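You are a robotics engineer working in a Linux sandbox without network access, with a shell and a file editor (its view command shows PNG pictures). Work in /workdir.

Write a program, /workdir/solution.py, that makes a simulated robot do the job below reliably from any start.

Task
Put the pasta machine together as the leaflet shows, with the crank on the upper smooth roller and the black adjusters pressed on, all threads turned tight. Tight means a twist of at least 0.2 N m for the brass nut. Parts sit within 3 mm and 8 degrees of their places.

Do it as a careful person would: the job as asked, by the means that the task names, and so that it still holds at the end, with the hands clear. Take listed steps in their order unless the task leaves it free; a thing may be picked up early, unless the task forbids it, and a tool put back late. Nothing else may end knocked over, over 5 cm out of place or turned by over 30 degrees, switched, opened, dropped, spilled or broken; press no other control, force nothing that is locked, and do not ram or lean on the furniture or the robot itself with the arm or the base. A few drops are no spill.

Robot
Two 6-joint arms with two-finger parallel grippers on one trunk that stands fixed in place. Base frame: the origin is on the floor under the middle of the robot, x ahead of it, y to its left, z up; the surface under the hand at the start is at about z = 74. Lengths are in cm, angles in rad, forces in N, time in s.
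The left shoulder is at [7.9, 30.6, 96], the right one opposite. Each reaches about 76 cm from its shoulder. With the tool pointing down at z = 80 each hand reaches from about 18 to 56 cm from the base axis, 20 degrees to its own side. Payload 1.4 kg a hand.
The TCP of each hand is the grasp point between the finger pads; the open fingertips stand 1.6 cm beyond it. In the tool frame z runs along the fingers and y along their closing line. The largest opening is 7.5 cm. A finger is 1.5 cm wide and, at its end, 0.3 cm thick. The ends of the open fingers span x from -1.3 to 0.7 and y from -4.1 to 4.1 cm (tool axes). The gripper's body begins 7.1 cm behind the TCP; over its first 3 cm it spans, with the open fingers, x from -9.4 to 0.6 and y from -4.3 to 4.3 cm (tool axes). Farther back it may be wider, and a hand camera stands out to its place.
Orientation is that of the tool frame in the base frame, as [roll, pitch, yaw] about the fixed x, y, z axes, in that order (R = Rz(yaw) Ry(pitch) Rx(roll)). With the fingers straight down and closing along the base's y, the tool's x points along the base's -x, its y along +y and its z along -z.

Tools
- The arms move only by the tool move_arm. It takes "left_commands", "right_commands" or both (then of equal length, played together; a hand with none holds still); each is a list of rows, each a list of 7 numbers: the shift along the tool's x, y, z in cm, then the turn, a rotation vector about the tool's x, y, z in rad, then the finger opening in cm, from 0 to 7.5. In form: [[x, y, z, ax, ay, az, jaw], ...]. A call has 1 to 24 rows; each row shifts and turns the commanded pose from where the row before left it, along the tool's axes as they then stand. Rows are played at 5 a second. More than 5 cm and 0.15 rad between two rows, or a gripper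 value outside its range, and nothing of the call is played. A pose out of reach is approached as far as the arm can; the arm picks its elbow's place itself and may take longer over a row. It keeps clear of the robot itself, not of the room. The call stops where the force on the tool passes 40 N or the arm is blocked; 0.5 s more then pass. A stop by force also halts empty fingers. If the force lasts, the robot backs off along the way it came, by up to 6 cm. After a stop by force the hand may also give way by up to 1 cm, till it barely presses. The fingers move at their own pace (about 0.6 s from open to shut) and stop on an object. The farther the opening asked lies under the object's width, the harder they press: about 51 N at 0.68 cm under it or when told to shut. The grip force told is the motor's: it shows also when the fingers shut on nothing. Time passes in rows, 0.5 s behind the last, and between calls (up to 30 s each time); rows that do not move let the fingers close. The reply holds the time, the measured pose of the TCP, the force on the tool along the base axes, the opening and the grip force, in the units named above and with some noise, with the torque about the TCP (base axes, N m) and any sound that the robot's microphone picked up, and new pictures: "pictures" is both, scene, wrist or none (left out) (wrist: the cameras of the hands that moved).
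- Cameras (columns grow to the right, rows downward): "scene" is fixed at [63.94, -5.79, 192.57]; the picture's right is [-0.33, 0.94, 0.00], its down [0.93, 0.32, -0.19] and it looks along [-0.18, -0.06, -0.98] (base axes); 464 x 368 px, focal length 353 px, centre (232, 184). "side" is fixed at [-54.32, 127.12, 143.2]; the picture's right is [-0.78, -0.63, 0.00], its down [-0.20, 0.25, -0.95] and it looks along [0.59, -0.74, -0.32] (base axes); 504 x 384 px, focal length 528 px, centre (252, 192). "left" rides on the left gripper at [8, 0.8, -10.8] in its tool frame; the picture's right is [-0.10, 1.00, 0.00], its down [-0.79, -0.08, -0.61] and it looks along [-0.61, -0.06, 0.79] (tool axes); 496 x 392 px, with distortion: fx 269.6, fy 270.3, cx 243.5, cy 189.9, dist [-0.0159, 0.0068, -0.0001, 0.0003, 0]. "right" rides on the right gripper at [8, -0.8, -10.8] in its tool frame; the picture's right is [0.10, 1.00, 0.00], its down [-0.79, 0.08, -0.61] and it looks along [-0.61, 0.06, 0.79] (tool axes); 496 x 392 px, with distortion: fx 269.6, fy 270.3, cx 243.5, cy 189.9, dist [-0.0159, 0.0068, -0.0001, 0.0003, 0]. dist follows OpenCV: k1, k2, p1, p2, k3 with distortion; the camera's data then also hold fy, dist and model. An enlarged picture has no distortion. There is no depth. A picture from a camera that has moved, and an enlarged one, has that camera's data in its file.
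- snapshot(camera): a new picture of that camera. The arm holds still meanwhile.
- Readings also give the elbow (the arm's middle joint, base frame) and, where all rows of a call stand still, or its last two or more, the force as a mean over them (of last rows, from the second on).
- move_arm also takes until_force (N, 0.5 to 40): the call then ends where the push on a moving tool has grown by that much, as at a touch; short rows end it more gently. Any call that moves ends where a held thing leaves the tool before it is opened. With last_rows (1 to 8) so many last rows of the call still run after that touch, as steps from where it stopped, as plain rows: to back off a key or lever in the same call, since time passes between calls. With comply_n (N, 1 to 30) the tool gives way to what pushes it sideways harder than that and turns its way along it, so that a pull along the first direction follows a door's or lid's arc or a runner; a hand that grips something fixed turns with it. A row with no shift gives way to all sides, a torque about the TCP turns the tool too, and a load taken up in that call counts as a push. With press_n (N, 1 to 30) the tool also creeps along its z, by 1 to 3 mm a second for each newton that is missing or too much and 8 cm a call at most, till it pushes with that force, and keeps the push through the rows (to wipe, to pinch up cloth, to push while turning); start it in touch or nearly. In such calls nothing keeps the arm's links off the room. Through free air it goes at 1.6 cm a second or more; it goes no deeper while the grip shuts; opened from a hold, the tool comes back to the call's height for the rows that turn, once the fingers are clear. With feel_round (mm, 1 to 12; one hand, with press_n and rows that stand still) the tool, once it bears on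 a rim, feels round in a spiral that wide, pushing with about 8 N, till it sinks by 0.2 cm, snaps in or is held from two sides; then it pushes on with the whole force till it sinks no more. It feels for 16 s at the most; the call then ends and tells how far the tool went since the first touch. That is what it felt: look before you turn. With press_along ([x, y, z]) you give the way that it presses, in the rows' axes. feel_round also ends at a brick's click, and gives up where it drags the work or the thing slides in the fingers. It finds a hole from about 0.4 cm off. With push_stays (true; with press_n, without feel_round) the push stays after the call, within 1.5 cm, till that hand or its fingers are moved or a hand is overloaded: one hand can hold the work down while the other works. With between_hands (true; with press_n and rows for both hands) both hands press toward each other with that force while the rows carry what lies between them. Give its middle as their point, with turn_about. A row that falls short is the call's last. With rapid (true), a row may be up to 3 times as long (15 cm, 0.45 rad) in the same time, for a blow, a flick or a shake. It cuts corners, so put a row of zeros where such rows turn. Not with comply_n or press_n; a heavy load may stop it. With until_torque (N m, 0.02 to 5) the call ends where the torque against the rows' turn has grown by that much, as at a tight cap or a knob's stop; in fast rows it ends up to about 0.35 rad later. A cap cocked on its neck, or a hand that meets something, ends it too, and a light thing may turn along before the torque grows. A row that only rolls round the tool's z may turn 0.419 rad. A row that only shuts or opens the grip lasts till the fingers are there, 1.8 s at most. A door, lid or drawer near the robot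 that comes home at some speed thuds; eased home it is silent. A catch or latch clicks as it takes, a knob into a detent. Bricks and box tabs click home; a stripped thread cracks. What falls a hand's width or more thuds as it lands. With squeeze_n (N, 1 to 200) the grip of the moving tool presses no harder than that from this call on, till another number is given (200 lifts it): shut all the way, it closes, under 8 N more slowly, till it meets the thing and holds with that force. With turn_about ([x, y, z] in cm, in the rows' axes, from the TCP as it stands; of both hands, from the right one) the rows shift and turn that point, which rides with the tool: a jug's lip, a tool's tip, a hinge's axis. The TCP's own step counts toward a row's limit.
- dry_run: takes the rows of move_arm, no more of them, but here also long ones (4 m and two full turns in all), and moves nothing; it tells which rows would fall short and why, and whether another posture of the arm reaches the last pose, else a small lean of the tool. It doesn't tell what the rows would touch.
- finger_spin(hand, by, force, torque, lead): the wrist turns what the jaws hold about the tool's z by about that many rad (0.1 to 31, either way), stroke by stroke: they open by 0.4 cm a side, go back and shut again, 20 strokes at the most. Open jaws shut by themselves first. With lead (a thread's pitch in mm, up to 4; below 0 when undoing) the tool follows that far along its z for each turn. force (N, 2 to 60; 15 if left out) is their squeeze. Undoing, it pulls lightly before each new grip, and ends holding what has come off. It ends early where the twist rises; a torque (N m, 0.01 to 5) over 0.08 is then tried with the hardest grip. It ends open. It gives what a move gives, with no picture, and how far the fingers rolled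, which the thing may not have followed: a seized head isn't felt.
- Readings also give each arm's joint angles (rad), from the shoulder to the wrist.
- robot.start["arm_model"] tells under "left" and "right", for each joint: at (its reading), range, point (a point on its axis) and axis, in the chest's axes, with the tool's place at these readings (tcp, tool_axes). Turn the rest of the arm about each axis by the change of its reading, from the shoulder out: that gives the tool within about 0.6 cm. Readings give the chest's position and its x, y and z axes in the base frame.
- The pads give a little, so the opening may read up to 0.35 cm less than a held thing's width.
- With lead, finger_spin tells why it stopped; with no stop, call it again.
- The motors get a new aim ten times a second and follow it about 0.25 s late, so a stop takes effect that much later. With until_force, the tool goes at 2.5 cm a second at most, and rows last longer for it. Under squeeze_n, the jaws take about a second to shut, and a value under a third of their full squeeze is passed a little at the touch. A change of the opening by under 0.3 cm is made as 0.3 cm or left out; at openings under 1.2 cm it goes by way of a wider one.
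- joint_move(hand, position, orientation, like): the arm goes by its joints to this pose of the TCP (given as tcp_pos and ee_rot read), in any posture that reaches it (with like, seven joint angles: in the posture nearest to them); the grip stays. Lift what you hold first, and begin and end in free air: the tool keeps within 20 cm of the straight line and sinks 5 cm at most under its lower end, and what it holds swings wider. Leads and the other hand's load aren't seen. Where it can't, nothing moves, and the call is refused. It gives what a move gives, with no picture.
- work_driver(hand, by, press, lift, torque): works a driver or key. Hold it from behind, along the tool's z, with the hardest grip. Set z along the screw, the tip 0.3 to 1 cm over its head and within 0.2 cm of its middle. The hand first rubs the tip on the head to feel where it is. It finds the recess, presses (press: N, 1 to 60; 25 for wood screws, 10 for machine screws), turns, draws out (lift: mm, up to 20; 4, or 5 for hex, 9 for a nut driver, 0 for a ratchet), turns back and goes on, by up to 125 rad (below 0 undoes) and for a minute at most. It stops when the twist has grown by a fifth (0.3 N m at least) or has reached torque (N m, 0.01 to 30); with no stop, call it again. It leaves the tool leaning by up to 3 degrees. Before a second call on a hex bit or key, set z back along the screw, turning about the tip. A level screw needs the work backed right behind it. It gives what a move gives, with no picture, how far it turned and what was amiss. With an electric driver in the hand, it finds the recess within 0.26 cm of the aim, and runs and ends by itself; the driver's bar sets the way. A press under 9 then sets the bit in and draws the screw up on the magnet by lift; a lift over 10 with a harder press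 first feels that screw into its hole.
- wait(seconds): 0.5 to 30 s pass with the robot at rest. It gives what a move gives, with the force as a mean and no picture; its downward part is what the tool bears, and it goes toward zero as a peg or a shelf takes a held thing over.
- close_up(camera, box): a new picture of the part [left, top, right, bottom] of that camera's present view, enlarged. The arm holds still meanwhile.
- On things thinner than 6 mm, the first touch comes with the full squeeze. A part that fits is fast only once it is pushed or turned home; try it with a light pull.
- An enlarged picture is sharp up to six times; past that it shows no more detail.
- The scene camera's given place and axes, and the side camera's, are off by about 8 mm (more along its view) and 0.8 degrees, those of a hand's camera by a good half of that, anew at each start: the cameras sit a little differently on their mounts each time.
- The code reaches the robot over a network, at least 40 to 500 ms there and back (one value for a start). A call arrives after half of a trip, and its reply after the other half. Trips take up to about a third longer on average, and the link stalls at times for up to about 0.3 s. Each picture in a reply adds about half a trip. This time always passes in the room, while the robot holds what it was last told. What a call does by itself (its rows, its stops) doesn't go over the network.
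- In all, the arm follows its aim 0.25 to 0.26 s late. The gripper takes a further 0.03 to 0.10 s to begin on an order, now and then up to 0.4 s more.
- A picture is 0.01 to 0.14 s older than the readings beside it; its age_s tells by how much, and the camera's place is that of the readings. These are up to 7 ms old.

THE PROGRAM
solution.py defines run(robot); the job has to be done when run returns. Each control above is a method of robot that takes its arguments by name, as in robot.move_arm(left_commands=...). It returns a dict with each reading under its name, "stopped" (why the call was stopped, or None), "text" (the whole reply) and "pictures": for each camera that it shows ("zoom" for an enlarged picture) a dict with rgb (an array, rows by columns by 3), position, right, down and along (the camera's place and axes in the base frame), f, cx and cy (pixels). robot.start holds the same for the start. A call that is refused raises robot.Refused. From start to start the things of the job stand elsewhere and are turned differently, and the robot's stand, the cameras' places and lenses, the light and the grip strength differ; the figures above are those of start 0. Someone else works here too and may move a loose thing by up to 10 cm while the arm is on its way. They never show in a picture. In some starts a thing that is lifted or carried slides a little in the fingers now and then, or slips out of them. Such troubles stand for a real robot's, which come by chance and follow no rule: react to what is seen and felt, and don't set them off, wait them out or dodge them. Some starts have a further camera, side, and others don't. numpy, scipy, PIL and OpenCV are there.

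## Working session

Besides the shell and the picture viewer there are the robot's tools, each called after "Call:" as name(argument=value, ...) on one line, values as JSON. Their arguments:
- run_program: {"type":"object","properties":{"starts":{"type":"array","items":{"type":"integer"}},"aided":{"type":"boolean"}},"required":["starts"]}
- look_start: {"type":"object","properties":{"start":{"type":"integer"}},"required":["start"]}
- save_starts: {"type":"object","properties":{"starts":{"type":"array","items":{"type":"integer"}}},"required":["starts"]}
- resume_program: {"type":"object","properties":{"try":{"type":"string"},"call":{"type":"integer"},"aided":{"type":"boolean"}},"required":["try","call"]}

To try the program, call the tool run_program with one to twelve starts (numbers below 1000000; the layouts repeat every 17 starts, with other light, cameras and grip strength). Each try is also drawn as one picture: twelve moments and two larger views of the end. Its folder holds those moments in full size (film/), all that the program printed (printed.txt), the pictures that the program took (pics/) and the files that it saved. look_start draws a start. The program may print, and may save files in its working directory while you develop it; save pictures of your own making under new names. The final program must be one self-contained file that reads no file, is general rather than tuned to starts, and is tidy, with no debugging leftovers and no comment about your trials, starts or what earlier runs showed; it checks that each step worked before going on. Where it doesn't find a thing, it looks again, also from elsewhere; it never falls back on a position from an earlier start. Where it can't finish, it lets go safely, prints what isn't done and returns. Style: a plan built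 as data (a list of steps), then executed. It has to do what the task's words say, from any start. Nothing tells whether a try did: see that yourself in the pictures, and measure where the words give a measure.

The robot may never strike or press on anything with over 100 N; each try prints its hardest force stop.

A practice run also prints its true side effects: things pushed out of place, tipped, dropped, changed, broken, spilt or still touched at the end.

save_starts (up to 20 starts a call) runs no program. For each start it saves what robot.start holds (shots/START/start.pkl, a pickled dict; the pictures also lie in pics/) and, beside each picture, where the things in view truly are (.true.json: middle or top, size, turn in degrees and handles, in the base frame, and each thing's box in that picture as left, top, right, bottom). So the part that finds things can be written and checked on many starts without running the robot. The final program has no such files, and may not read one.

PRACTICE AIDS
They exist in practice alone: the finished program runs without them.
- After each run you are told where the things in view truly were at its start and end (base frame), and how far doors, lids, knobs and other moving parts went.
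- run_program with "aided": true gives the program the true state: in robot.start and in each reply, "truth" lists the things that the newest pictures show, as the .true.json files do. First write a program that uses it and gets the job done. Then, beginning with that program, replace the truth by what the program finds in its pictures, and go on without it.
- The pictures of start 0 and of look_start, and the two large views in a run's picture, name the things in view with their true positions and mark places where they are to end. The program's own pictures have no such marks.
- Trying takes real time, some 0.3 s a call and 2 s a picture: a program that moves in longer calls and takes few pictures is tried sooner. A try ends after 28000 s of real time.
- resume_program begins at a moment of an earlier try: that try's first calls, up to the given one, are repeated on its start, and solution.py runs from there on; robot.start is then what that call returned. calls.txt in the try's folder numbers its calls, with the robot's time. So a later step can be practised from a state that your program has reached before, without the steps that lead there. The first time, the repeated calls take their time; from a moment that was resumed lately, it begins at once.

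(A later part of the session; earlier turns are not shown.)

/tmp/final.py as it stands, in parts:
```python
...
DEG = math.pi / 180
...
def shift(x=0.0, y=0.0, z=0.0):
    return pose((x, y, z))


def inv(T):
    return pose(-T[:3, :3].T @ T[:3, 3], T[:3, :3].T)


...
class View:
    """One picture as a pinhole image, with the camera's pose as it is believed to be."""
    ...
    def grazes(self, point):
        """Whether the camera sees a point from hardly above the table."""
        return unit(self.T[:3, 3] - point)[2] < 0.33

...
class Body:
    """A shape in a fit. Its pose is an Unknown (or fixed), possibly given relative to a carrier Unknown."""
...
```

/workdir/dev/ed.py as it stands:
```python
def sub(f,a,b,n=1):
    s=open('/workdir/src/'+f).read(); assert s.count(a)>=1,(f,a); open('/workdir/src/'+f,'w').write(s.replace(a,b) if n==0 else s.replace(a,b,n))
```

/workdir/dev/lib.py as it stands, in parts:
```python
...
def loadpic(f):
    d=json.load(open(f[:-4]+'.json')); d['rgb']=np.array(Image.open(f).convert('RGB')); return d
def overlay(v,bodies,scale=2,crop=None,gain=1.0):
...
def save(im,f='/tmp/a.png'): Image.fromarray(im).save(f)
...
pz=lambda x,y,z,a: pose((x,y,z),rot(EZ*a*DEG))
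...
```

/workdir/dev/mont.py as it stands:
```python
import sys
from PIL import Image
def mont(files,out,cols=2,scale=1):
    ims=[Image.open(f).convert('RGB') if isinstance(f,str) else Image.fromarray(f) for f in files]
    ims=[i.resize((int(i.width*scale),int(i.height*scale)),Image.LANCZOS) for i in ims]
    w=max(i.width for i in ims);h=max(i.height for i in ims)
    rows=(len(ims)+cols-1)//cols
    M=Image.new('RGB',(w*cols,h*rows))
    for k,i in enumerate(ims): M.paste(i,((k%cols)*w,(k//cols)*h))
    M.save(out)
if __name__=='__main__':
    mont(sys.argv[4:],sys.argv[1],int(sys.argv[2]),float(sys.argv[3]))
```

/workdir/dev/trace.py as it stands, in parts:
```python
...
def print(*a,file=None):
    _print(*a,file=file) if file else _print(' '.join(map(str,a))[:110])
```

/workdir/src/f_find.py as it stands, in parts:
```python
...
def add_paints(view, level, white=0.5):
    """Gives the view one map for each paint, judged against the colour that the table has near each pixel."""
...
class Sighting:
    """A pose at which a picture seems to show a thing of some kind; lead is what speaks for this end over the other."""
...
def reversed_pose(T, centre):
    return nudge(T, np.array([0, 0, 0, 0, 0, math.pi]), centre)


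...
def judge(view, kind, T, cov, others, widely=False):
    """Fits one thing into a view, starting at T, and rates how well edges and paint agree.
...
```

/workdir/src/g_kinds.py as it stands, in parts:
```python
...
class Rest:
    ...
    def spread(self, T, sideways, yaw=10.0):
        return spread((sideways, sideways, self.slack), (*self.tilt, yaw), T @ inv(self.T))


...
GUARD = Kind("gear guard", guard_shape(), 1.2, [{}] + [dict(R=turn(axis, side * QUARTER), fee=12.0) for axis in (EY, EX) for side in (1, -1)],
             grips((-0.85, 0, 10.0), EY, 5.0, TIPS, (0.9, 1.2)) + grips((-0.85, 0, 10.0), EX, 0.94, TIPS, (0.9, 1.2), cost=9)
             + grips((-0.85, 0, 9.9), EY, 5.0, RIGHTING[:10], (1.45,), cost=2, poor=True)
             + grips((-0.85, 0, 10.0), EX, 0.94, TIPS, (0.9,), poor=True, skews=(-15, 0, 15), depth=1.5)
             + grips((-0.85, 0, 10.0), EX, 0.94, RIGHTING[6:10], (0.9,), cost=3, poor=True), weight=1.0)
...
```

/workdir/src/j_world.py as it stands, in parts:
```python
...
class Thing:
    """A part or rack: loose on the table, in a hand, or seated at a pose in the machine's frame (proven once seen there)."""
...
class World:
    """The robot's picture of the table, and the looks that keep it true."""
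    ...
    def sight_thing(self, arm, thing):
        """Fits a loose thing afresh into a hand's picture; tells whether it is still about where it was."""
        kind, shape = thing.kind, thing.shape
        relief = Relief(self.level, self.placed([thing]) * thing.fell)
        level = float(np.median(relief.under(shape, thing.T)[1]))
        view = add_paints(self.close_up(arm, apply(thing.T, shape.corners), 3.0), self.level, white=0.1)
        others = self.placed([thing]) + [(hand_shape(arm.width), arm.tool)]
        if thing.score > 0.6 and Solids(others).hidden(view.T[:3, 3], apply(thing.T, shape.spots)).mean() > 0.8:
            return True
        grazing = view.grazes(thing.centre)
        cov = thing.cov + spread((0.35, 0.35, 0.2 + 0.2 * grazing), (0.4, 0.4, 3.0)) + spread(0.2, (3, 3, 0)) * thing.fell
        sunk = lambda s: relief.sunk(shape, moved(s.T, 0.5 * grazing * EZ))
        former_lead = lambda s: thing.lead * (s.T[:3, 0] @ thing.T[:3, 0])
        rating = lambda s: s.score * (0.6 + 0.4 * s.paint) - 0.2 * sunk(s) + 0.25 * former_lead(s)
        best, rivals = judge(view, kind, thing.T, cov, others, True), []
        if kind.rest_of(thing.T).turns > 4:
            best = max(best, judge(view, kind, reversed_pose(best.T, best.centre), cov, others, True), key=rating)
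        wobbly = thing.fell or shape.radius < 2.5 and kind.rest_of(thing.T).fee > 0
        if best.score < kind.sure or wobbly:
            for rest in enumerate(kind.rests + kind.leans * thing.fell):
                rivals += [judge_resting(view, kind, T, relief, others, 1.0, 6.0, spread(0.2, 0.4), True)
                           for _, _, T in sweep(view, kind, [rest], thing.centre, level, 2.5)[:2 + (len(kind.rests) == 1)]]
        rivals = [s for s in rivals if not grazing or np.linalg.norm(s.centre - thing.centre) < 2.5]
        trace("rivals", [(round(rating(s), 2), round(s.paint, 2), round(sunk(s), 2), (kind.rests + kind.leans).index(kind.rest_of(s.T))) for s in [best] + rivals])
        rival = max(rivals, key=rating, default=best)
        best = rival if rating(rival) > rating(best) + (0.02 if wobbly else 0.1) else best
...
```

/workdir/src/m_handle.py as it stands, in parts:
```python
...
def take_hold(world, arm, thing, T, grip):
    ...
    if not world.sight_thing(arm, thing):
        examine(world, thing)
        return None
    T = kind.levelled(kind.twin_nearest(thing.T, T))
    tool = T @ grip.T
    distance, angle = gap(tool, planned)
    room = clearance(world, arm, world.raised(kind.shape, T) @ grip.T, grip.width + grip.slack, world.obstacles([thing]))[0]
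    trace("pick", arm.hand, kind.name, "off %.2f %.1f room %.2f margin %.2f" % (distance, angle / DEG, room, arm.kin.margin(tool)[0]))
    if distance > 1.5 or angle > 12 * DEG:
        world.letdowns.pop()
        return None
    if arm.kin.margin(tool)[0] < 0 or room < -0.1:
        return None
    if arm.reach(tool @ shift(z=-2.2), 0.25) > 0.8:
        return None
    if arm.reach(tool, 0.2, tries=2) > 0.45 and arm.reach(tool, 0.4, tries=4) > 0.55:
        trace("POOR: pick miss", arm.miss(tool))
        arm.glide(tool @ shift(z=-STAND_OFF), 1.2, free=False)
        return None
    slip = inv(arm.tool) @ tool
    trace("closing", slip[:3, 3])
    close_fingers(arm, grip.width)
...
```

View /tmp/m2.png

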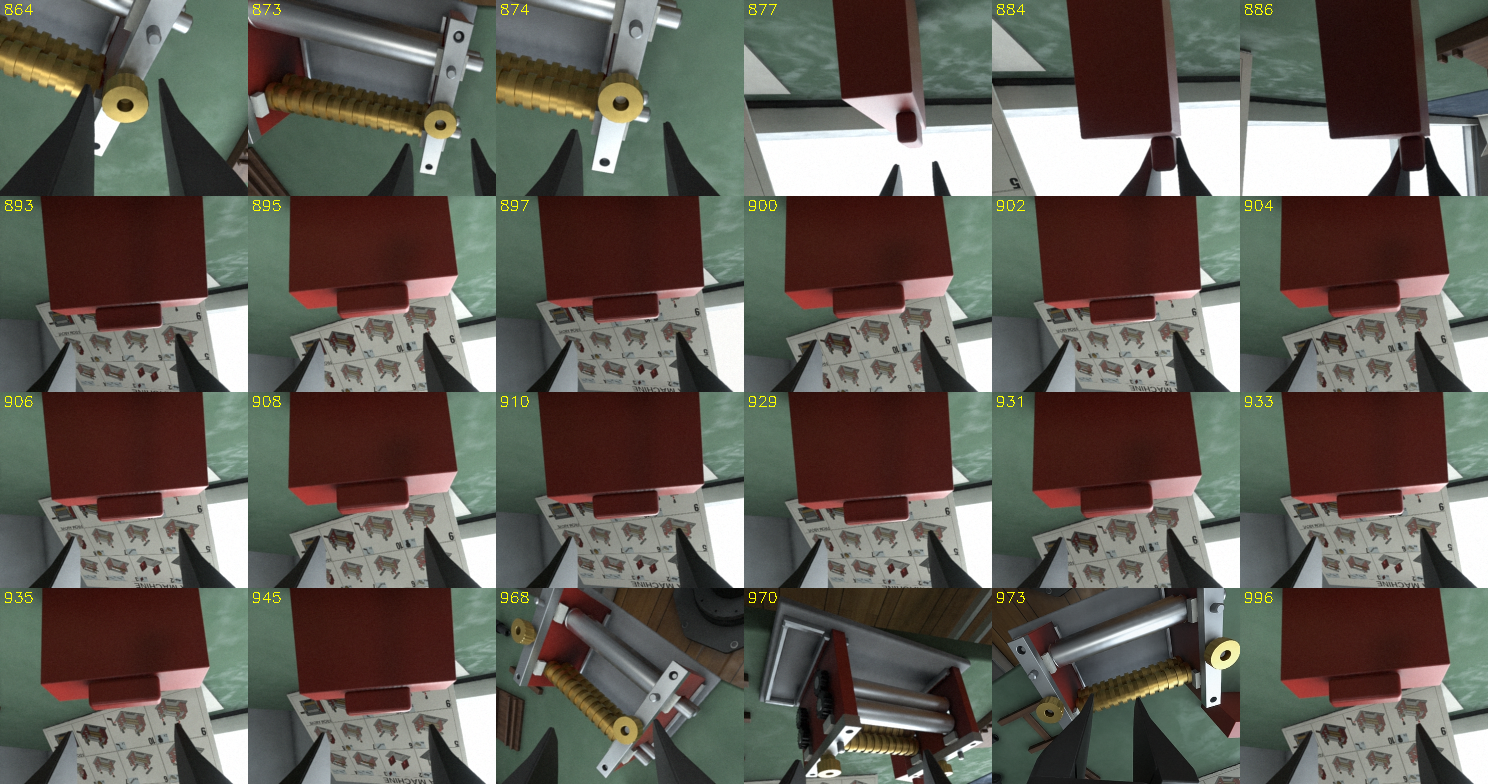

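```bash
cd /workdir; cat dev/lib.py | head -40; sed -n '/^class View/,/def project/p' src/e_view.py; sed -n '/    def close_up/,/^    def [a-z_]*(self, [a-z]*, view/p' src/j_world.py | head -50; sed -n '/^class Sighting/,/^def judge_resting/p' src/f_find.py; grep -n "def grazes" -A6 src/e_view.py; grep -n "def reversed_pose" -A5 src/*.py; grep -n "lead" src/*.py | cut -c1-200
```

```text
import glob,pickle,json,sys,os
for _f in sorted(glob.glob(os.environ.get('SRC','/workdir/src')+'/*.py')):
    exec(compile(open(_f).read(),_f,'exec'),globals())
np.set_printoptions(precision=3,suppress=True,linewidth=170)
from mont import mont
from PIL import Image
def start(s): return pickle.load(open(f'/workdir/shots/{s}/start.pkl','rb'))
def truth(s):
    T={}
    for f in glob.glob(f'/workdir/shots/{s%17}/pics/*.true.json'):
        for t in json.load(open(f))['things']: T[(t['name'],tuple(t['centre']))]=t
    return [T[k] for k in sorted(T)]
def loadpic(f):
    d=json.load(open(f[:-4]+'.json')); d['rgb']=np.array(Image.open(f).convert('RGB')); return d
def overlay(v,bodies,scale=2,crop=None,gain=1.0):
    im=cv2.resize(np.clip(v.rgb*float(gain),0,255).astype(np.uint8),None,fx=scale,fy=scale,interpolation=cv2.INTER_CUBIC)
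    bl=Solids((b.shape,b.T) for b in bodies)
    for b in bodies:
        if not b.matched: continue
        e=v.visible(b.shape,b.T,bl,most=3000)
        for p in (v.project(apply(b.T,e[:,:3]))+.5)*scale-.5:
            cv2.circle(im,(int(p[0]*8),int(p[1]*8)),8,(0,255,255),-1,cv2.LINE_AA,3)
    return im
def rectify(v,T,xr,yr,ppc=40,gain=1.0,grid=1):
    """plane z=0 of T; x to the right, y up"""
    xs=np.arange(xr[0],xr[1],1/ppc); ys=np.arange(yr[1],yr[0],-1/ppc)
    P=np.stack([*np.meshgrid(xs,ys),np.zeros((len(ys),len(xs)))],-1)
    im=cv2.remap(np.clip(v.rgb*float(gain),0,255).astype(np.uint8),v.project(apply(T,P)).astype(np.float32),None,cv2.INTER_CUBIC)
    o=im.copy()
    for x in np.arange(math.ceil(xr[0]),xr[1],grid):
        u=int(round((x-xr[0])*ppc)); cv2.line(o,(u,0),(u,im.shape[0]),(0,255,255),1); cv2.putText(im,'%g'%x,(u+2,12),0,.4,(255,255,0))
    for y in np.arange(math.ceil(yr[0]),yr[1],grid):
        u=int(round((yr[1]-y)*ppc)); cv2.line(o,(0,u),(im.shape[1],u),(0,255,255),1); cv2.putText(im,'%g'%y,(2,u-2),0,.4,(255,255,0))
    return cv2.addWeighted(im,.75,o,.25,0)
def save(im,f='/tmp/a.png'): Image.fromarray(im).save(f)
import inspect
from scipy.spatial import cKDTree
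pz=lambda x,y,z,a: pose((x,y,z),rot(EZ*a*DEG))
def coarse(v,bodies,reach=130,blur=5,rolls=(-4,-2,0,2,4),depths=(-1.5,0,1.5),top=5,sd=(1,3)):
    T0=v.T; c=[]; bl=Solids((b.shape,b.T) for b in bodies)
class View:
    """One picture as a pinhole image, with the camera's pose as it is believed to be."""

    BINS = 12

    def __init__(self, picture, T=None):
        self.rgb = np.ascontiguousarray(picture["rgb"][:, :, :3])
        self.f = np.array([picture["f"], picture.get("fy", picture["f"])], float)
        self.c = np.array([picture["cx"], picture["cy"]], float) - 0.5
        if np.any(picture.get("dist", 0)):
            K = np.array([[self.f[0], 0, self.c[0]], [0, self.f[1], self.c[1]], [0, 0, 1]])
            self.rgb = cv2.undistort(self.rgb, K, np.array(picture["dist"], float))
        self.size = np.array(self.rgb.shape[1::-1])
        self.stated = camera_pose(picture)
        self.T = self.stated if T is None else T
        self.maps, self.paints, self.changed = {}, None, np.False_

    @property
    def tones(self):
        if "tones" not in self.maps:
            r, g, b = cv2.split(np.log(cv2.GaussianBlur(self.rgb.astype(np.float32), (0, 0), 0.8) + 14))
            self.maps["tones"] = cv2.merge([(r + g + b) / 3, 1.3 * (r - g), 0.7 * ((r + g) / 2 - b)])
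        return self.maps["tones"]

    def crop(self, point, radius, most=math.inf):
        """The part of the picture round a point, shrunk to at most `most` pixels per cm."""
        scale, middle = self.scale(point), self.project(point)
        low = np.clip(np.round(middle - radius * scale), 0, self.size - 16).astype(int)
        high = np.clip(np.round(middle + radius * scale), low + 16, self.size).astype(int)
        part = copy.copy(self)
        part.size = np.maximum(np.round((high - low) * min(1.0, most / scale)), 8).astype(int)
        factor = part.size / (high - low)
        cut = lambda image: cv2.resize(image[low[1]:high[1], low[0]:high[0]], tuple(part.size), interpolation=cv2.INTER_AREA)
        part.rgb, part.maps = cut(self.rgb), {}
        part.paints = None if self.paints is None else np.array([cut(layer) for layer in self.paints])
        part.f, part.c = self.f * factor, (self.c - low + 0.5) * factor - 0.5
        return part

    def project(self, points):
    def close_up(self, arm, points, border=0.0):
        """An enlarged picture, by a hand's camera or else the scene's, that shows these points."""
        whole = self.expected_view(arm)
        points = np.reshape(points, (-1, 3))
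        pixels, pad = whole.project(points), border * whole.scale(points.mean(0))
        low, high = np.clip(pixels.min(0) - pad, 0, whole.size), np.clip(pixels.max(0) + pad, 0, whole.size)
        half = whole.size / 2 * np.clip(((high - low) / whole.size).max(), 1 / 6, 1)
        middle = np.clip((low + high) / 2, half, whole.size - half)
        box = np.round(np.concatenate([middle - half, middle + half])).astype(int).tolist()
        reply = self.robot.close_up(camera=arm.hand if arm else "scene", box=box)
        if arm and arm.hand + "_tcp_pos" in reply:
            arm.note(reply)
        return View(reply["pictures"]["zoom"], self.expected_view(arm).T)

    def arm_mask(self, view, poses):
        mask = np.zeros(view.size[::-1], np.uint8)
        for arm, T in poses:
            centres, radii = arm.balls(T, arm.width)
            for centre, radius in zip(centres[0], radii):
                if (centre - view.T[:3, 3]) @ view.T[:3, 2] > 3:
                    cv2.circle(mask, view.project(centre).astype(int).tolist(), int((radius + 1.2) * view.scale(centre)), 1, -1)
        return mask > 0

    def work_area(self, view, far=82):
        mask = np.zeros(view.size[::-1], np.uint8)
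        corners = [(x, y, self.level) for x, y in ((16, -67), (far, -67), (far, 67), (16, 67))]
        return cv2.fillConvexPoly(mask, view.project(corners).astype(np.int32), 1) > 0

    def overview(self):
        """The work area from the scene camera, put together from enlarged tiles."""
        whole = self.robot.snapshot(camera="scene")["pictures"]["scene"]
        view = self.expected_view()
        tile = (view.size * min(1.0, view.scale(np.array([50, 0, self.level])) / 11)).astype(int)
        y, x = np.nonzero(self.work_area(view))
        cover = lambda v, n, limit: np.linspace(v.min(), max(v.min(), v.max() - n), math.ceil((np.ptp(v) + 1) / (n - 2))).clip(0, limit - n).astype(int)
        tiles = [self.robot.close_up(camera="scene", box=[int(v) for v in (left, top, left + tile[0], top + tile[1])])["pictures"]["zoom"]
                 for top in cover(y, tile[1], view.size[1]) for left in cover(x[(y >= top) & (y < top + tile[1])], tile[0], view.size[0])]
        return add_paints(View(stitch(whole, tiles), view.T), self.level)

    def table_top(self, view):
        """Marks the pixels of the table that neither the arms nor the leaflet cover; notes the table's outline and the leaflet."""
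        scale = view.scale(np.array([50, 0, self.level])) / 4
        small = lambda image: cv2.resize(image.astype(np.uint8), None, fx=0.25, fy=0.25, interpolation=cv2.INTER_AREA)
        disc = lambda cm: cv2.getStructuringElement(cv2.MORPH_ELLIPSE, (2 * round(cm * scale / 2) + 1,) * 2)
        hull = lambda mask: cv2.convexHull(np.argwhere(mask)[:, ::-1] * 4 + 2)
        filled = lambda corners: cv2.fillConvexPoly(np.zeros(view.size[::-1], np.uint8), corners, 1)
        arms = self.arm_mask(view, [(arm, arm.tool) for arm in self.arms.values()])
        labels, _ = ndimage.label(cv2.erode(small(view.paints[TABLE]), disc(1)) > 200)
        sizes = np.bincount(labels.ravel())[1:]
        corners = hull(np.isin(labels, 1 + np.flatnonzero(sizes > 0.01 * sizes.max())))
class Sighting:
    """A pose at which a picture seems to show a thing of some kind; lead is what speaks for this end over the other."""

    def __init__(self, kind, T, cov, score, paint=1.0, lead=0.0):
        self.kind, self.T, self.cov, self.score, self.paint, self.lead = kind, T, cov, score, paint, lead
        self.centre = apply(T, kind.shape.centre)


def reversed_pose(T, centre):
    return nudge(T, np.array([0, 0, 0, 0, 0, math.pi]), centre)


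def locate(view, shape, T, cov, centre, others, widely=True):
    """The best fit of one shape among others that may hide it, given a prior round T."""
    hiding, bodies = [Body(s, P, matched=False) for s, P in others], []
    for start in [T] + (scatter(view, shape, T, cov, centre, others) if widely else []):
        body = Body(shape, Unknown(T, cov, centre))
        body.where.T = start
        fit([(view, None)], [body] + hiding, (9, 6, 4, 3, 2) if start is T else (5, 4, 3, 2))
        bodies.append(body)
    return max(bodies, key=lambda body: body.support - 0.003 * body.where.strain)


def gear_evidence(view, T, others):
    """How far a picture speaks for a roller's black gear being at the end where this pose has it."""
    blockers, evidence = Solids(others + [(SPINDLE, T)]), 0.0
    for sign in (1, -1):
        points = apply(T, GEAR * sign)
        shown = ~blockers.hidden(view.T[:3, 3], points) & view.inside(view.project(points), 0)
        evidence += sign * np.mean(shown * (view.marks(view.paints[BLACK], points) / 255 - 0.4))
    return evidence


def judge(view, kind, T, cov, others, widely=False):
    """Fits one thing into a view, starting at T, and rates how well edges and paint agree.

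    From close by, clear edges make up for paint, and in a low view paint tells nothing: the sides mirror the table."""
    shape = kind.shape
    middle = apply(T, shape.centre)
    part = view.crop(middle, 1.4 * shape.radius + 1.5 + 1.5 * widely, max(14.0 + 12 * widely, 90 / shape.radius))
    near = [(s, P) for s, P in others if np.linalg.norm(apply(P, s.centre) - middle) < s.radius + shape.radius + 12]
    body = locate(part, shape, T, cov, middle, near, widely)
    paint = paint_match(part, shape, body.T, blockers=Solids(near))[0]
    if widely:
        paint = float(np.clip(5 * (body.support - 0.65) + 5 * view.grazes(middle), paint, 1))
    shown = body.seen / max(1, len(part.visible(shape, body.T, Solids([(shape, body.T)]))))
    score = body.support * min(1.0, 0.2 + 0.35 * widely + paint) * min(1.0, 0.5 + shown) - 0.002 * body.where.strain
    lead = gear_evidence(part, body.T, near) if kind in (RIBBED, SMOOTH) else 0.0
    return Sighting(kind, body.T, body.where.cov, score + 0.3 * lead * paint, paint, lead)


def pin_evidence(view, T, others):
    """For each of the four flips in which a top bar fills the same space, how far a picture speaks for its pin being there."""
    evidence = []
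    for P in T @ FLIPS:
        middle = apply(P, PIN.centre)
        part, pin = view.crop(middle, 1.6, 45.0), Body(PIN, Unknown(P, spread(0.05, 0.3), middle))
        whole = len(part.visible(PIN, P, Solids([(PIN, P)]), border=-1000))
        fit([(part, None)], [pin] + [Body(s, Q, matched=False) for s, Q in [(BAR.shape, P)] + others], (4, 3, 2))
        evidence.append((pin.support - 0.27) * min(1.0, pin.seen / max(whole, 1)))
    return np.array(evidence)


def sweep(view, kind, rests, middle, level, reach):
    """The likeliest poses round a point over all headings and ways of resting, best first."""
    shape = kind.shape
    part = view.crop(middle, shape.radius * 1.2 + reach, max(3.0, min(12.0, 40 / shape.radius)))
    scale, found = part.scale(middle), []
    blur = 3 if shape.radius * scale > 30 else 2
    for number, rest in rests:
        count = max(1, round(rest.turns * min(10.0, shape.radius * scale / (1.4 * blur))))
        for yaw in np.arange(count) * rest.turns / count:
            T = turn(EZ, yaw) @ rest.T
            centre = apply(T, shape.centre) + (0, 0, level)
            T = moved(T, part.on_level(part.project(middle), centre[2]) - centre + (0, 0, level))
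            edges = shape.contour(apply(inv(T), part.T[:3, 3]))
            if not len(edges):
                continue
            edges = edges[np.linspace(0, len(edges) - 1, 90).astype(int)]
            shifts, score = part.slide(*part.normals(apply(T, edges[:, :3]), edges[:, 3:] @ T[:3, :3].T), int(reach * scale) + blur, blur)
            score = score * (0.2 + paint_match(part, shape, T, shifts))
            k = score.argmax()
            step = part.on_level(part.project(middle) + shifts[k], centre[2]) - part.on_level(part.project(middle), centre[2])
            found.append((score[k], number, yaw, moved(T, step)))
    found.sort(key=lambda item: -item[0])
    kept = []
    for item in found:
        if all(item[1] != other[1] or abs(wrap(item[2] - other[2])) > 0.4 for other in kept) and item[0] > 0.75 * found[0][0]:
            kept.append(item)
    return [(score, number, T) for score, number, _, T in kept]


def taken_up(view, placed):
    """The pixels that known things fill; where the base has changed its looks, something may lie on it."""
    return view.mask((s, T) for s, T in placed if s is not BASE.shape) | view.mask((s, T) for s, T in placed if s is BASE.shape) & ~view.changed


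def judge_resting(view, kind, T, relief, others, sideways, yaw=10.0, more=0.0, widely=False):
83:    def grazes(self, point):
84-        """Whether the camera sees a point from hardly above the table."""
85-        return unit(self.T[:3, 3] - point)[2] < 0.33
86-
87-    def mask(self, placed):
88-        out = np.zeros(self.size[::-1], np.uint8)
89-        for shape, T in placed:
src/f_find.py:85:def reversed_pose(T, centre):
src/f_find.py-86-    return nudge(T, np.array([0, 0, 0, 0, 0, math.pi]), centre)
src/f_find.py-87-
src/f_find.py-88-
src/f_find.py-89-def locate(view, shape, T, cov, centre, others, widely=True):
src/f_find.py-90-    """The best fit of one shape among others that may hide it, given a prior round T."""
src/f_find.py:78:    """A pose at which a picture seems to show a thing of some kind; lead is what speaks for this end over the other."""
src/f_find.py:80:    def __init__(self, kind, T, cov, score, paint=1.0, lead=0.0):
src/f_find.py:81:        self.kind, self.T, self.cov, self.score, self.paint, self.lead = kind, T, cov, score, paint, lead
src/f_find.py:124:    lead = gear_evidence(part, body.T, near) if kind in (RIBBED, SMOOTH) else 0.0
src/f_find.py:125:    return Sighting(kind, body.T, body.where.cov, score + 0.3 * lead * paint, paint, lead)
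src/i_arm.py:4:    """Learns how far each joint's command has to lead it, from the lead that is left when the joint stops."""
src/i_arm.py:18:    def lead(self, way, torque):
src/i_arm.py:21:    def learn(self, q, way, torque, lead):
src/i_arm.py:26:        surprise = lead - self.lead(way, torque)
src/i_arm.py:116:            lead = self.friction.lead(way, own + extra) + extra / STIFFNESS
src/i_arm.py:117:            aims.append(stuck - self.calibration.error(self.hand, own + STIFFNESS * lead) + lead)
src/i_arm.py:121:        """Rows that lead the commanded pose through these joint angles."""
src/i_arm.py:176:            lead = self.aim - self.read - extra / STIFFNESS
src/i_arm.py:177:            self.friction.learn(self.read, way, own, lead)
src/i_arm.py:220:    leader = next(iter(rows))
src/i_arm.py:222:        reply = leader.robot.move_arm(**{arm.hand + "_commands": own[first:first + 24] for arm, own in rows.items()})
src/i_arm.py:224:            return leader.halted(reply)
src/j_world.py:8:        self.T, self.cov, self.score, self.lead = sighting.T, sighting.cov, sighting.score, sighting.lead
src/j_world.py:62:        """The level direction that leads from a point away from the table's edge."""
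src/j_world.py:332:        former_lead = lambda s: thing.lead * (s.T[:3, 0] @ thing.T[:3, 0])
src/j_world.py:333:        rating = lambda s: s.score * (0.6 + 0.4 * s.paint) - 0.2 * sunk(s) + 0.25 * former_lead(s)
src/j_world.py:355:        thing.lead = former_lead(best) + best.lead
src/k_motion.py:97:        """Lists of corners that lead from an end of the way into open air, each with its length."""
src/m_seat.py:353:    lead = bar.pin[0] - bar.pin[1]
src/m_seat.py:355:        if abs(lead) > 0.45:
src/m_seat.py:361:            lead += evidence[0] - evidence[1]
src/m_seat.py:362:            trace("pin at seat", evidence, lead)
src/m_seat.py:363:    return lead < -0.1
```

```bash
cd /workdir/dev; cat > t_guard.py <<'E'
from lib import *
trace=snap=record=lambda *a:None
rows=[]
for n in (932,949,951,953,956,958,960):
    v=add_paints(View(loadpic('/workdir/runs/081_start165/pics/%d_zoom.png'%n)),74.0,white=0.1)
    for yaw in ((-73,107) if n==932 else (-29,151)):
        T=pz(*((73.7,34.7) if n==932 else (57.4,22.6)),74,yaw)
        s=judge(v,GUARD,T,spread((1.5,1.5,1),(3,3,4)),[],True)
        cov=spread((0.4,0.4,0.4),(0.6,0.6,3.5))
        s2=judge(v,GUARD,s.T,cov,[],True); r=judge(v,GUARD,reversed_pose(s2.T,s2.centre),cov,[],True)
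        print(n,yaw,'grazes',v.grazes(s.centre),'score %.2f paint %.2f'%(s2.score,s2.paint),s2.centre,'yaw %.0f'%(math.atan2(s2.T[1,0],s2.T[0,0])/DEG),'| reversed %.2f %.2f'%(r.score,r.paint))
        if n in(949,951,953): rows.append(overlay(v,[Body(GUARD.shape,s2.T)],1,gain=1.6))
save(np.vstack([np.hstack(rows[0::2]),np.hstack(rows[1::2])]),'/tmp/g.png')
E
python3 t_guard.py
```

```text
932 -73 grazes False score 0.81 paint 0.78 [72.952 34.304 79.842] yaw -71 | reversed 0.37 0.62
932 107 grazes False score 0.47 paint 0.55 [74.763 35.086 79.069] yaw 106 | reversed 0.42 0.40
949 -29 grazes False score 0.86 paint 1.00 [56.767 23.025 79.432] yaw -29 | reversed 0.62 0.92
949 151 grazes False score 0.89 paint 1.00 [56.764 23.027 79.429] yaw 151 | reversed 0.57 0.92
951 -29 grazes False score 0.85 paint 1.00 [56.643 22.756 79.771] yaw -29 | reversed 0.43 0.83
951 151 grazes False score 0.69 paint 0.83 [56.632 22.754 79.774] yaw 151 | reversed 0.52 0.84
953 -29 grazes False score 0.81 paint 0.91 [56.806 23.001 79.576] yaw -29 | reversed 0.57 0.92
953 151 grazes False score 0.79 paint 0.92 [56.8   22.999 79.56 ] yaw 152 | reversed 0.56 0.91
956 -29 grazes False score 0.85 paint 0.98 [56.68  22.723 79.805] yaw -29 | reversed 0.44 0.83
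956 151 grazes False score 0.70 paint 0.83 [56.669 22.721 79.808] yaw 151 | reversed 0.51 0.86
958 -29 grazes False score 0.82 paint 0.91 [56.826 22.987 79.561] yaw -29 | reversed 0.64 0.92
958 151 grazes False score 0.84 paint 0.97 [56.822 22.985 79.548] yaw 151 | reversed 0.55 0.77
960 -29 grazes False score 0.83 paint 0.92 [56.66  22.749 79.805] yaw -29 | reversed 0.45 0.83
960 151 grazes False score 0.69 paint 0.83 [56.65  22.75  79.808] yaw 151 | reversed 0.53 0.82
```

View /tmp/g.png

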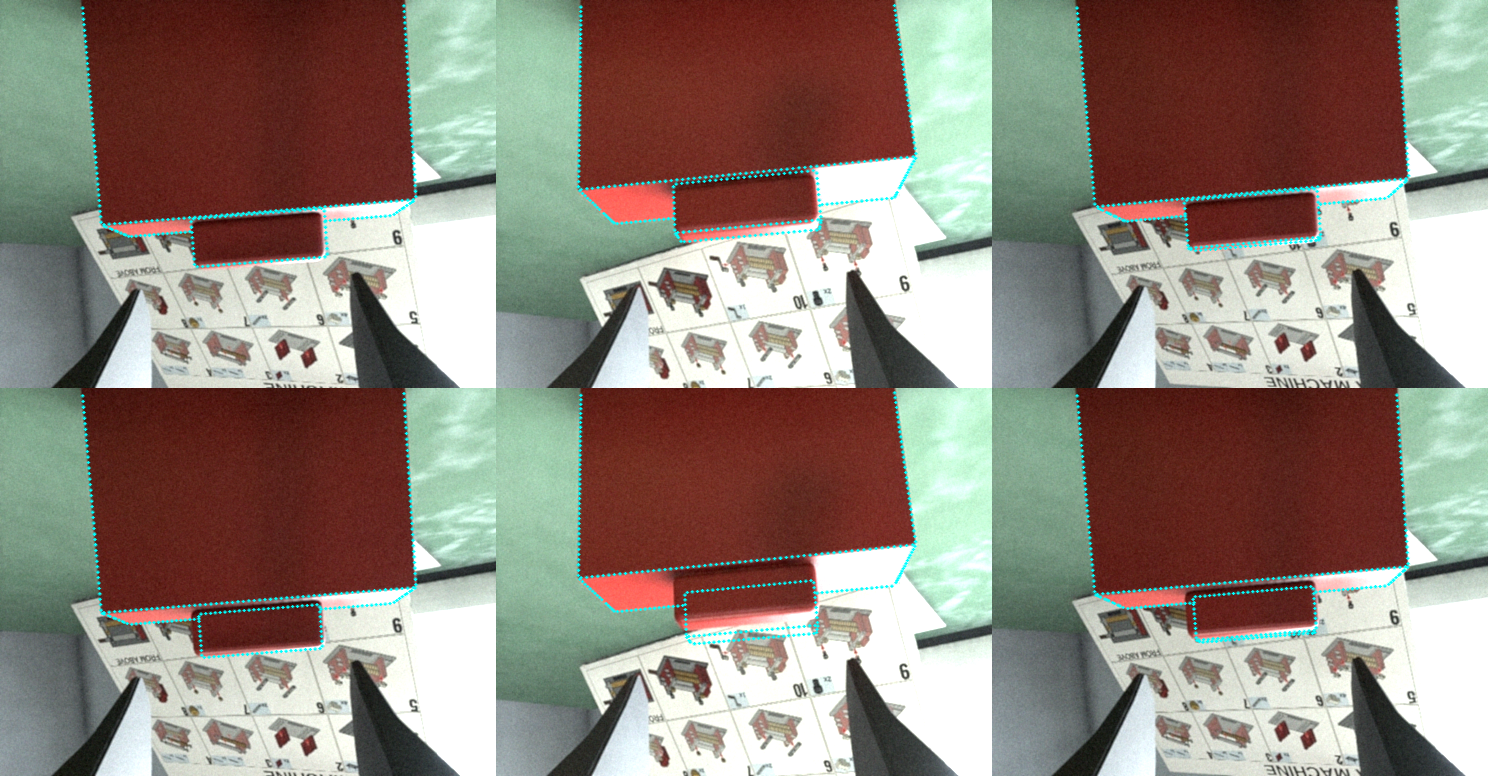

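```bash
cd /workdir/dev; sed -n 1,20p ../src/j_world.py; python3 - <<'E'
from ed import sub
sub('j_world.py','''            best = max(best, judge(view, kind, reversed_pose(best.T, best.centre), cov, others, True), key=rating)
''','''            turned = judge(view, kind, reversed_pose(best.T, best.centre), cov, others, True)
            best = turned if rating(turned) > rating(best) + 0.07 * (kind is GUARD) else best
''')
sub('m_handle.py','''    if distance > 1.5 or angle > 12 * DEG:
        world.letdowns.pop()
        return None
''','''    if distance > 1.5 or angle > 12 * DEG:
        thing.surprises += 1
        if thing.surprises < 4:
            world.letdowns.pop()
        return None
''')
E
grep -n "shifts" ../src/j_world.py
```

```text
# ---------------------------------------------------------------- what is where

class Thing:
    """A part or rack: loose on the table, in a hand, or seated at a pose in the machine's frame (proven once seen there)."""

    def __init__(self, sighting):
        self.kind, self.shape = sighting.kind, sighting.kind.shape
        self.T, self.cov, self.score, self.lead = sighting.T, sighting.cov, sighting.score, sighting.lead
        self.seat, self.proven, self.snapped, self.fell = None, False, False, False
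        self.sighted_at, self.shifts, self.examined, self.pin = sighting.centre, 0, False, np.zeros(4)

    @property
    def centre(self):
        return apply(self.T, self.shape.centre)


STAND = Shape().block((-20, 14.5), (-42, 42), (0, 90)).block((-20, 17.6), (-42, 42), (0, 87.5)).finish()


class World:
10:        self.sighted_at, self.shifts, self.examined, self.pin = sighting.centre, 0, False, np.zeros(4)
```

```bash
cd /workdir/dev; python3 - <<'E'
from ed import sub
sub('j_world.py','''        self.sighted_at, self.shifts, self.examined, self.pin = sighting.centre, 0, False, np.zeros(4)
''','''        self.sighted_at, self.shifts, self.surprises, self.examined, self.pin = sighting.centre, 0, 0, False, np.zeros(4)
''')
sub('j_world.py','''        """Fits a loose thing afresh into a hand's picture; tells whether it is still about where it was."""
''','''        """Fits a loose thing afresh into a hand's picture; tells whether it is still about where it was.

        The guard looks alike both ways round when its top is seen edge-on, so only a clearly better fit turns it."""
''')
E
cat > t_guard2.py <<'E'
from lib import *
import types
trace=snap=record=lambda *a:None
true=pz(57.4,22.6,74,-29)
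fs=[949,951,953,956,958,960,962,964,966,985,987,989,991,1001]
views=[]
for n in fs:
    p=loadpic('/workdir/runs/081_start165/pics/%d_zoom.png'%n); v=add_paints(View(p),74.0,white=0.1)
    s=judge(v,GUARD,true,spread((1.5,1.5,1),(3,3,4)),[],True)
    views.append((p,true@inv(s.T)@v.T))
for start in (true,pz(57.4,22.6,74,151)):
    thing=Thing(Sighting(GUARD,start,spread((0.2,0.2,0.1),2),1.0)); out=[]
    for p,T in views:
        w=types.SimpleNamespace(level=74.0,placed=lambda *a:[],close_up=lambda *a:View(p,T))
        arm=types.SimpleNamespace(width=7.0,tool=shift(0,0,300))
        ok=World.sight_thing(w,arm,thing); out.append((ok,round(math.atan2(thing.T[1,0],thing.T[0,0])/DEG)))
    print(out)
E
(echo old; SRC=/workdir/keep/src_081 python3 t_guard2.py) > /tmp/old.txt & (echo new; python3 t_guard2.py) > /tmp/new.txt; wait; cat /tmp/old.txt /tmp/new.txt
```

```text
old
rivals [(np.float64(0.89), 1.0, 0.0, 0)]
thing gear guard score 0.89 [-0.009  0.008 -0.002] turn 179.8 [57.391 22.608 79.398]
rivals [(np.float64(0.85), 1.0, 0.0, 0)]
thing gear guard score 0.85 [ 0.01  -0.007  0.005] turn 179.8 [57.4   22.601 79.402]
rivals [(np.float64(0.78), 0.91, 0.0, 0)]
thing gear guard score 0.81 [-0.004  0.003  0.002] turn 0.1 [57.396 22.604 79.404]
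rivals [(np.float64(0.84), 0.98, 0.0, 0)]
thing gear guard score 0.85 [ 0.002 -0.006 -0.007] turn 0.1 [57.398 22.598 79.397]
rivals [(np.float64(0.81), 0.92, 0.0, 0)]
thing gear guard score 0.83 [ 0.001  0.002 -0.003] turn 179.9 [57.399 22.6   79.394]
rivals [(np.float64(0.81), 0.93, 0.0, 0)]
thing gear guard score 0.84 [0.001 0.002 0.008] turn 179.9 [57.4   22.602 79.402]
rivals [(np.float64(0.8), 0.92, 0.0, 0)]
thing gear guard score 0.83 [-0.002 -0.001 -0.009] turn 179.8 [57.398 22.601 79.394]
rivals [(np.float64(0.81), 0.92, 0.0, 0)]
thing gear guard score 0.83 [0.009 0.002 0.006] turn 179.6 [57.407 22.602 79.399]
rivals [(np.float64(0.8), 0.92, 0.0, 0)]
thing gear guard score 0.83 [-0.006 -0.005 -0.009] turn 179.7 [57.401 22.597 79.39 ]
rivals [(np.float64(0.83), 0.96, 0.0, 0)]
thing gear guard score 0.84 [-0.003  0.001 -0.002] turn 0.1 [57.398 22.599 79.389]
rivals [(np.float64(0.78), 0.87, 0.0, 0)]
thing gear guard score 0.82 [-0.144  0.176  0.087] turn 179.9 [57.254 22.774 79.475]
rivals [(np.float64(0.78), 0.91, 0.0, 0)]
thing gear guard score 0.81 [ 0.135 -0.165 -0.073] turn 0.1 [57.389 22.609 79.403]
rivals [(np.float64(0.84), 0.98, 0.0, 0)]
thing gear guard score 0.85 [ 0.008 -0.008  0.   ] turn 0.1 [57.396 22.602 79.403]
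rivals [(np.float64(0.8), 0.92, 0.0, 0)]
thing gear guard score 0.82 [ 0.011 -0.002 -0.013] turn 179.9 [57.408 22.6   79.391]
[(True, 151), (True, -29), (True, -29), (True, -29), (True, 151), (True, -29), (True, 151), (True, -29), (True, 151), (True, 151), (True, -29), (True, -29), (True, -29), (True, 151)]
rivals [(np.float64(0.89), 1.0, 0.0, 0)]
thing gear guard score 0.89 [-0.01   0.009 -0.002] turn 0.2 [57.39  22.609 79.398]
rivals [(np.float64(0.85), 1.0, 0.0, 0)]
thing gear guard score 0.85 [ 0.01  -0.008  0.004] turn 179.8 [57.4   22.6   79.402]
rivals [(np.float64(0.78), 0.91, 0.0, 0)]
thing gear guard score 0.81 [-0.004  0.003  0.002] turn 0.1 [57.396 22.604 79.404]
rivals [(np.float64(0.84), 0.98, 0.0, 0)]
thing gear guard score 0.85 [ 0.001 -0.001 -0.001] turn 0.1 [57.398 22.603 79.403]
rivals [(np.float64(0.81), 0.93, 0.0, 0)]
thing gear guard score 0.84 [ 0.002 -0.003 -0.009] turn 180.0 [57.4   22.6   79.394]
rivals [(np.float64(0.83), 0.96, 0.0, 0)]
thing gear guard score 0.84 [ 0.001 -0.002  0.003] turn 180.0 [57.4   22.598 79.396]
rivals [(np.float64(0.8), 0.92, 0.0, 0)]
thing gear guard score 0.83 [-0.002  0.001 -0.003] turn 179.9 [57.399 22.599 79.393]
rivals [(np.float64(0.8), 0.92, 0.0, 0)]
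thing gear guard score 0.83 [0.005 0.002 0.007] turn 179.7 [57.404 22.602 79.4  ]
rivals [(np.float64(0.8), 0.92, 0.0, 0)]
thing gear guard score 0.83 [-0.002 -0.004 -0.01 ] turn 179.8 [57.401 22.597 79.391]
rivals [(np.float64(0.83), 0.96, 0.0, 0)]
thing gear guard score 0.84 [-0.003  0.002 -0.001] turn 0.1 [57.398 22.599 79.389]
rivals [(np.float64(0.78), 0.87, 0.0, 0)]
thing gear guard score 0.82 [-0.144  0.175  0.086] turn 180.0 [57.254 22.774 79.475]
rivals [(np.float64(0.78), 0.91, 0.0, 0)]
thing gear guard score 0.81 [ 0.134 -0.165 -0.072] turn 0.1 [57.389 22.609 79.403]
rivals [(np.float64(0.84), 0.98, 0.0, 0)]
thing gear guard score 0.85 [ 0.001 -0.01  -0.005] turn 0.2 [57.39  22.599 79.399]
rivals [(np.float64(0.79), 0.91, 0.0, 0)]
thing gear guard score 0.82 [0.005 0.004 0.002] turn 0.2 [57.394 22.604 79.401]
[(True, 151), (True, -29), (True, -29), (True, -29), (True, 151), (True, -29), (True, 151), (True, -29), (True, 151), (True, 151), (True, -29), (True, -29), (True, -29), (True, -29)]
new
rivals [(np.float64(0.86), 1.0, 0.0, 0)]
thing gear guard score 0.86 [-0.006  0.006  0.   ] turn 0.0 [57.394 22.606 79.4  ]
rivals [(np.float64(0.85), 1.0, 0.0, 0)]
thing gear guard score 0.85 [ 0.004 -0.006  0.001] turn 0.1 [57.398 22.6   79.401]
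rivals [(np.float64(0.78), 0.91, 0.0, 0)]
thing gear guard score 0.81 [-0.003  0.003 -0.   ] turn 0.1 [57.395 22.603 79.401]
rivals [(np.float64(0.84), 0.97, 0.0, 0)]
thing gear guard score 0.84 [ 0.    -0.005  0.   ] turn 0.1 [57.395 22.598 79.401]
rivals [(np.float64(0.79), 0.91, 0.0, 0)]
thing gear guard score 0.82 [ 0.001  0.001 -0.003] turn 0.0 [57.397 22.6   79.398]
rivals [(np.float64(0.82), 0.95, 0.0, 0)]
thing gear guard score 0.84 [-0.    -0.004 -0.004] turn 0.0 [57.396 22.596 79.394]
rivals [(np.float64(0.79), 0.91, 0.0, 0)]
thing gear guard score 0.82 [0.    0.004 0.005] turn 0.0 [57.397 22.6   79.399]
rivals [(np.float64(0.81), 0.92, 0.0, 0)]
thing gear guard score 0.83 [-0.006  0.001 -0.002] turn 0.1 [57.391 22.601 79.397]
rivals [(np.float64(0.79), 0.91, 0.0, 0)]
thing gear guard score 0.82 [ 0.006 -0.     0.002] turn 0.1 [57.397 22.601 79.399]
rivals [(np.float64(0.8), 0.92, 0.0, 0)]
thing gear guard score 0.83 [ 0.001 -0.    -0.001] turn 0.1 [57.398 22.601 79.398]
rivals [(np.float64(0.81), 0.93, 0.0, 0)]
thing gear guard score 0.84 [-0.14   0.167  0.086] turn 0.6 [57.258 22.768 79.485]
rivals [(np.float64(0.78), 0.91, 0.0, 0)]
thing gear guard score 0.81 [ 0.122 -0.161 -0.081] turn 0.1 [57.38  22.607 79.404]
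rivals [(np.float64(0.84), 0.98, 0.0, 0)]
thing gear guard score 0.85 [ 0.009 -0.005  0.001] turn 0.4 [57.39  22.602 79.405]
rivals [(np.float64(0.79), 0.91, 0.0, 0)]
thing gear guard score 0.82 [ 0.008 -0.001 -0.008] turn 0.1 [57.397 22.601 79.397]
[(True, -29), (True, -29), (True, -29), (True, -29), (True, -29), (True, -29), (True, -29), (True, -29), (True, -29), (True, -29), (True, -28), (True, -28), (True, -29), (True, -29)]
rivals [(np.float64(0.89), 1.0, 0.0, 0)]
thing gear guard score 0.89 [-0.01   0.009 -0.002] turn 0.2 [57.39  22.609 79.398]
rivals [(np.float64(0.85), 1.0, 0.0, 0)]
thing gear guard score 0.85 [ 0.01  -0.008  0.004] turn 179.8 [57.4   22.6   79.402]
rivals [(np.float64(0.78), 0.91, 0.0, 0)]
thing gear guard score 0.81 [-0.004  0.003  0.002] turn 0.1 [57.396 22.604 79.404]
rivals [(np.float64(0.84), 0.98, 0.0, 0)]
thing gear guard score 0.85 [ 0.001 -0.001 -0.001] turn 0.1 [57.398 22.603 79.403]
rivals [(np.float64(0.79), 0.91, 0.0, 0)]
thing gear guard score 0.82 [ 0.001 -0.002 -0.003] turn 0.0 [57.398 22.601 79.4  ]
rivals [(np.float64(0.81), 0.93, 0.0, 0)]
thing gear guard score 0.84 [-0.001  0.     0.004] turn 0.1 [57.397 22.601 79.403]
rivals [(np.float64(0.79), 0.91, 0.0, 0)]
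thing gear guard score 0.82 [-0.001  0.001 -0.003] turn 0.1 [57.396 22.602 79.4  ]
rivals [(np.float64(0.8), 0.91, 0.0, 0)]
thing gear guard score 0.83 [-0.    -0.     0.001] turn 0.1 [57.396 22.602 79.401]
rivals [(np.float64(0.79), 0.91, 0.0, 0)]
thing gear guard score 0.82 [ 0.002 -0.001 -0.002] turn 0.0 [57.398 22.601 79.399]
rivals [(np.float64(0.8), 0.92, 0.0, 0)]
thing gear guard score 0.83 [ 0.001 -0.001 -0.001] turn 0.0 [57.399 22.6   79.398]
rivals [(np.float64(0.81), 0.93, 0.0, 0)]
thing gear guard score 0.83 [-0.14   0.169  0.08 ] turn 0.5 [57.259 22.769 79.478]
rivals [(np.float64(0.78), 0.91, 0.0, 0)]
thing gear guard score 0.81 [ 0.118 -0.164 -0.074] turn 0.5 [57.377 22.605 79.404]
rivals [(np.float64(0.84), 0.98, 0.0, 0)]
thing gear guard score 0.85 [ 0.01  -0.004  0.002] turn 0.5 [57.387 22.601 79.406]
rivals [(np.float64(0.79), 0.91, 0.0, 0)]
thing gear guard score 0.82 [ 0.006  0.003 -0.006] turn 0.2 [57.392 22.604 79.4  ]
[(True, 151), (True, -29), (True, -29), (True, -29), (True, -29), (True, -29), (True, -29), (True, -29), (True, -29), (True, -29), (True, -29), (True, -28), (True, -29), (True, -29)]
```

```bash
cd /workdir; python3 dev/final.py; cp solution.py keep/final_082.py; rm -rf keep/src_082; cp -r src keep/src_082; diff keep/final_081.py solution.py; python3 -c "import solution;print('ok')"
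```

```text
3654 lines; longest 157
1726c1726
<         self.sighted_at, self.shifts, self.examined, self.pin = sighting.centre, 0, False, np.zeros(4)
---
>         self.sighted_at, self.shifts, self.surprises, self.examined, self.pin = sighting.centre, 0, 0, False, np.zeros(4)
2030c2030,2032
<         """Fits a loose thing afresh into a hand's picture; tells whether it is still about where it was."""
---
>         """Fits a loose thing afresh into a hand's picture; tells whether it is still about where it was.
> 
>         The guard looks alike both ways round when its top is seen edge-on, so only a clearly better fit turns it."""
2045c2047,2048
<             best = max(best, judge(view, kind, reversed_pose(best.T, best.centre), cov, others, True), key=rating)
---
>             turned = judge(view, kind, reversed_pose(best.T, best.centre), cov, others, True)
>             best = turned if rating(turned) > rating(best) + 0.07 * (kind is GUARD) else best
2628c2631,2633
<         world.letdowns.pop()
---
>         thing.surprises += 1
>         if thing.surprises < 4:
>             world.letdowns.pop()
ok
```

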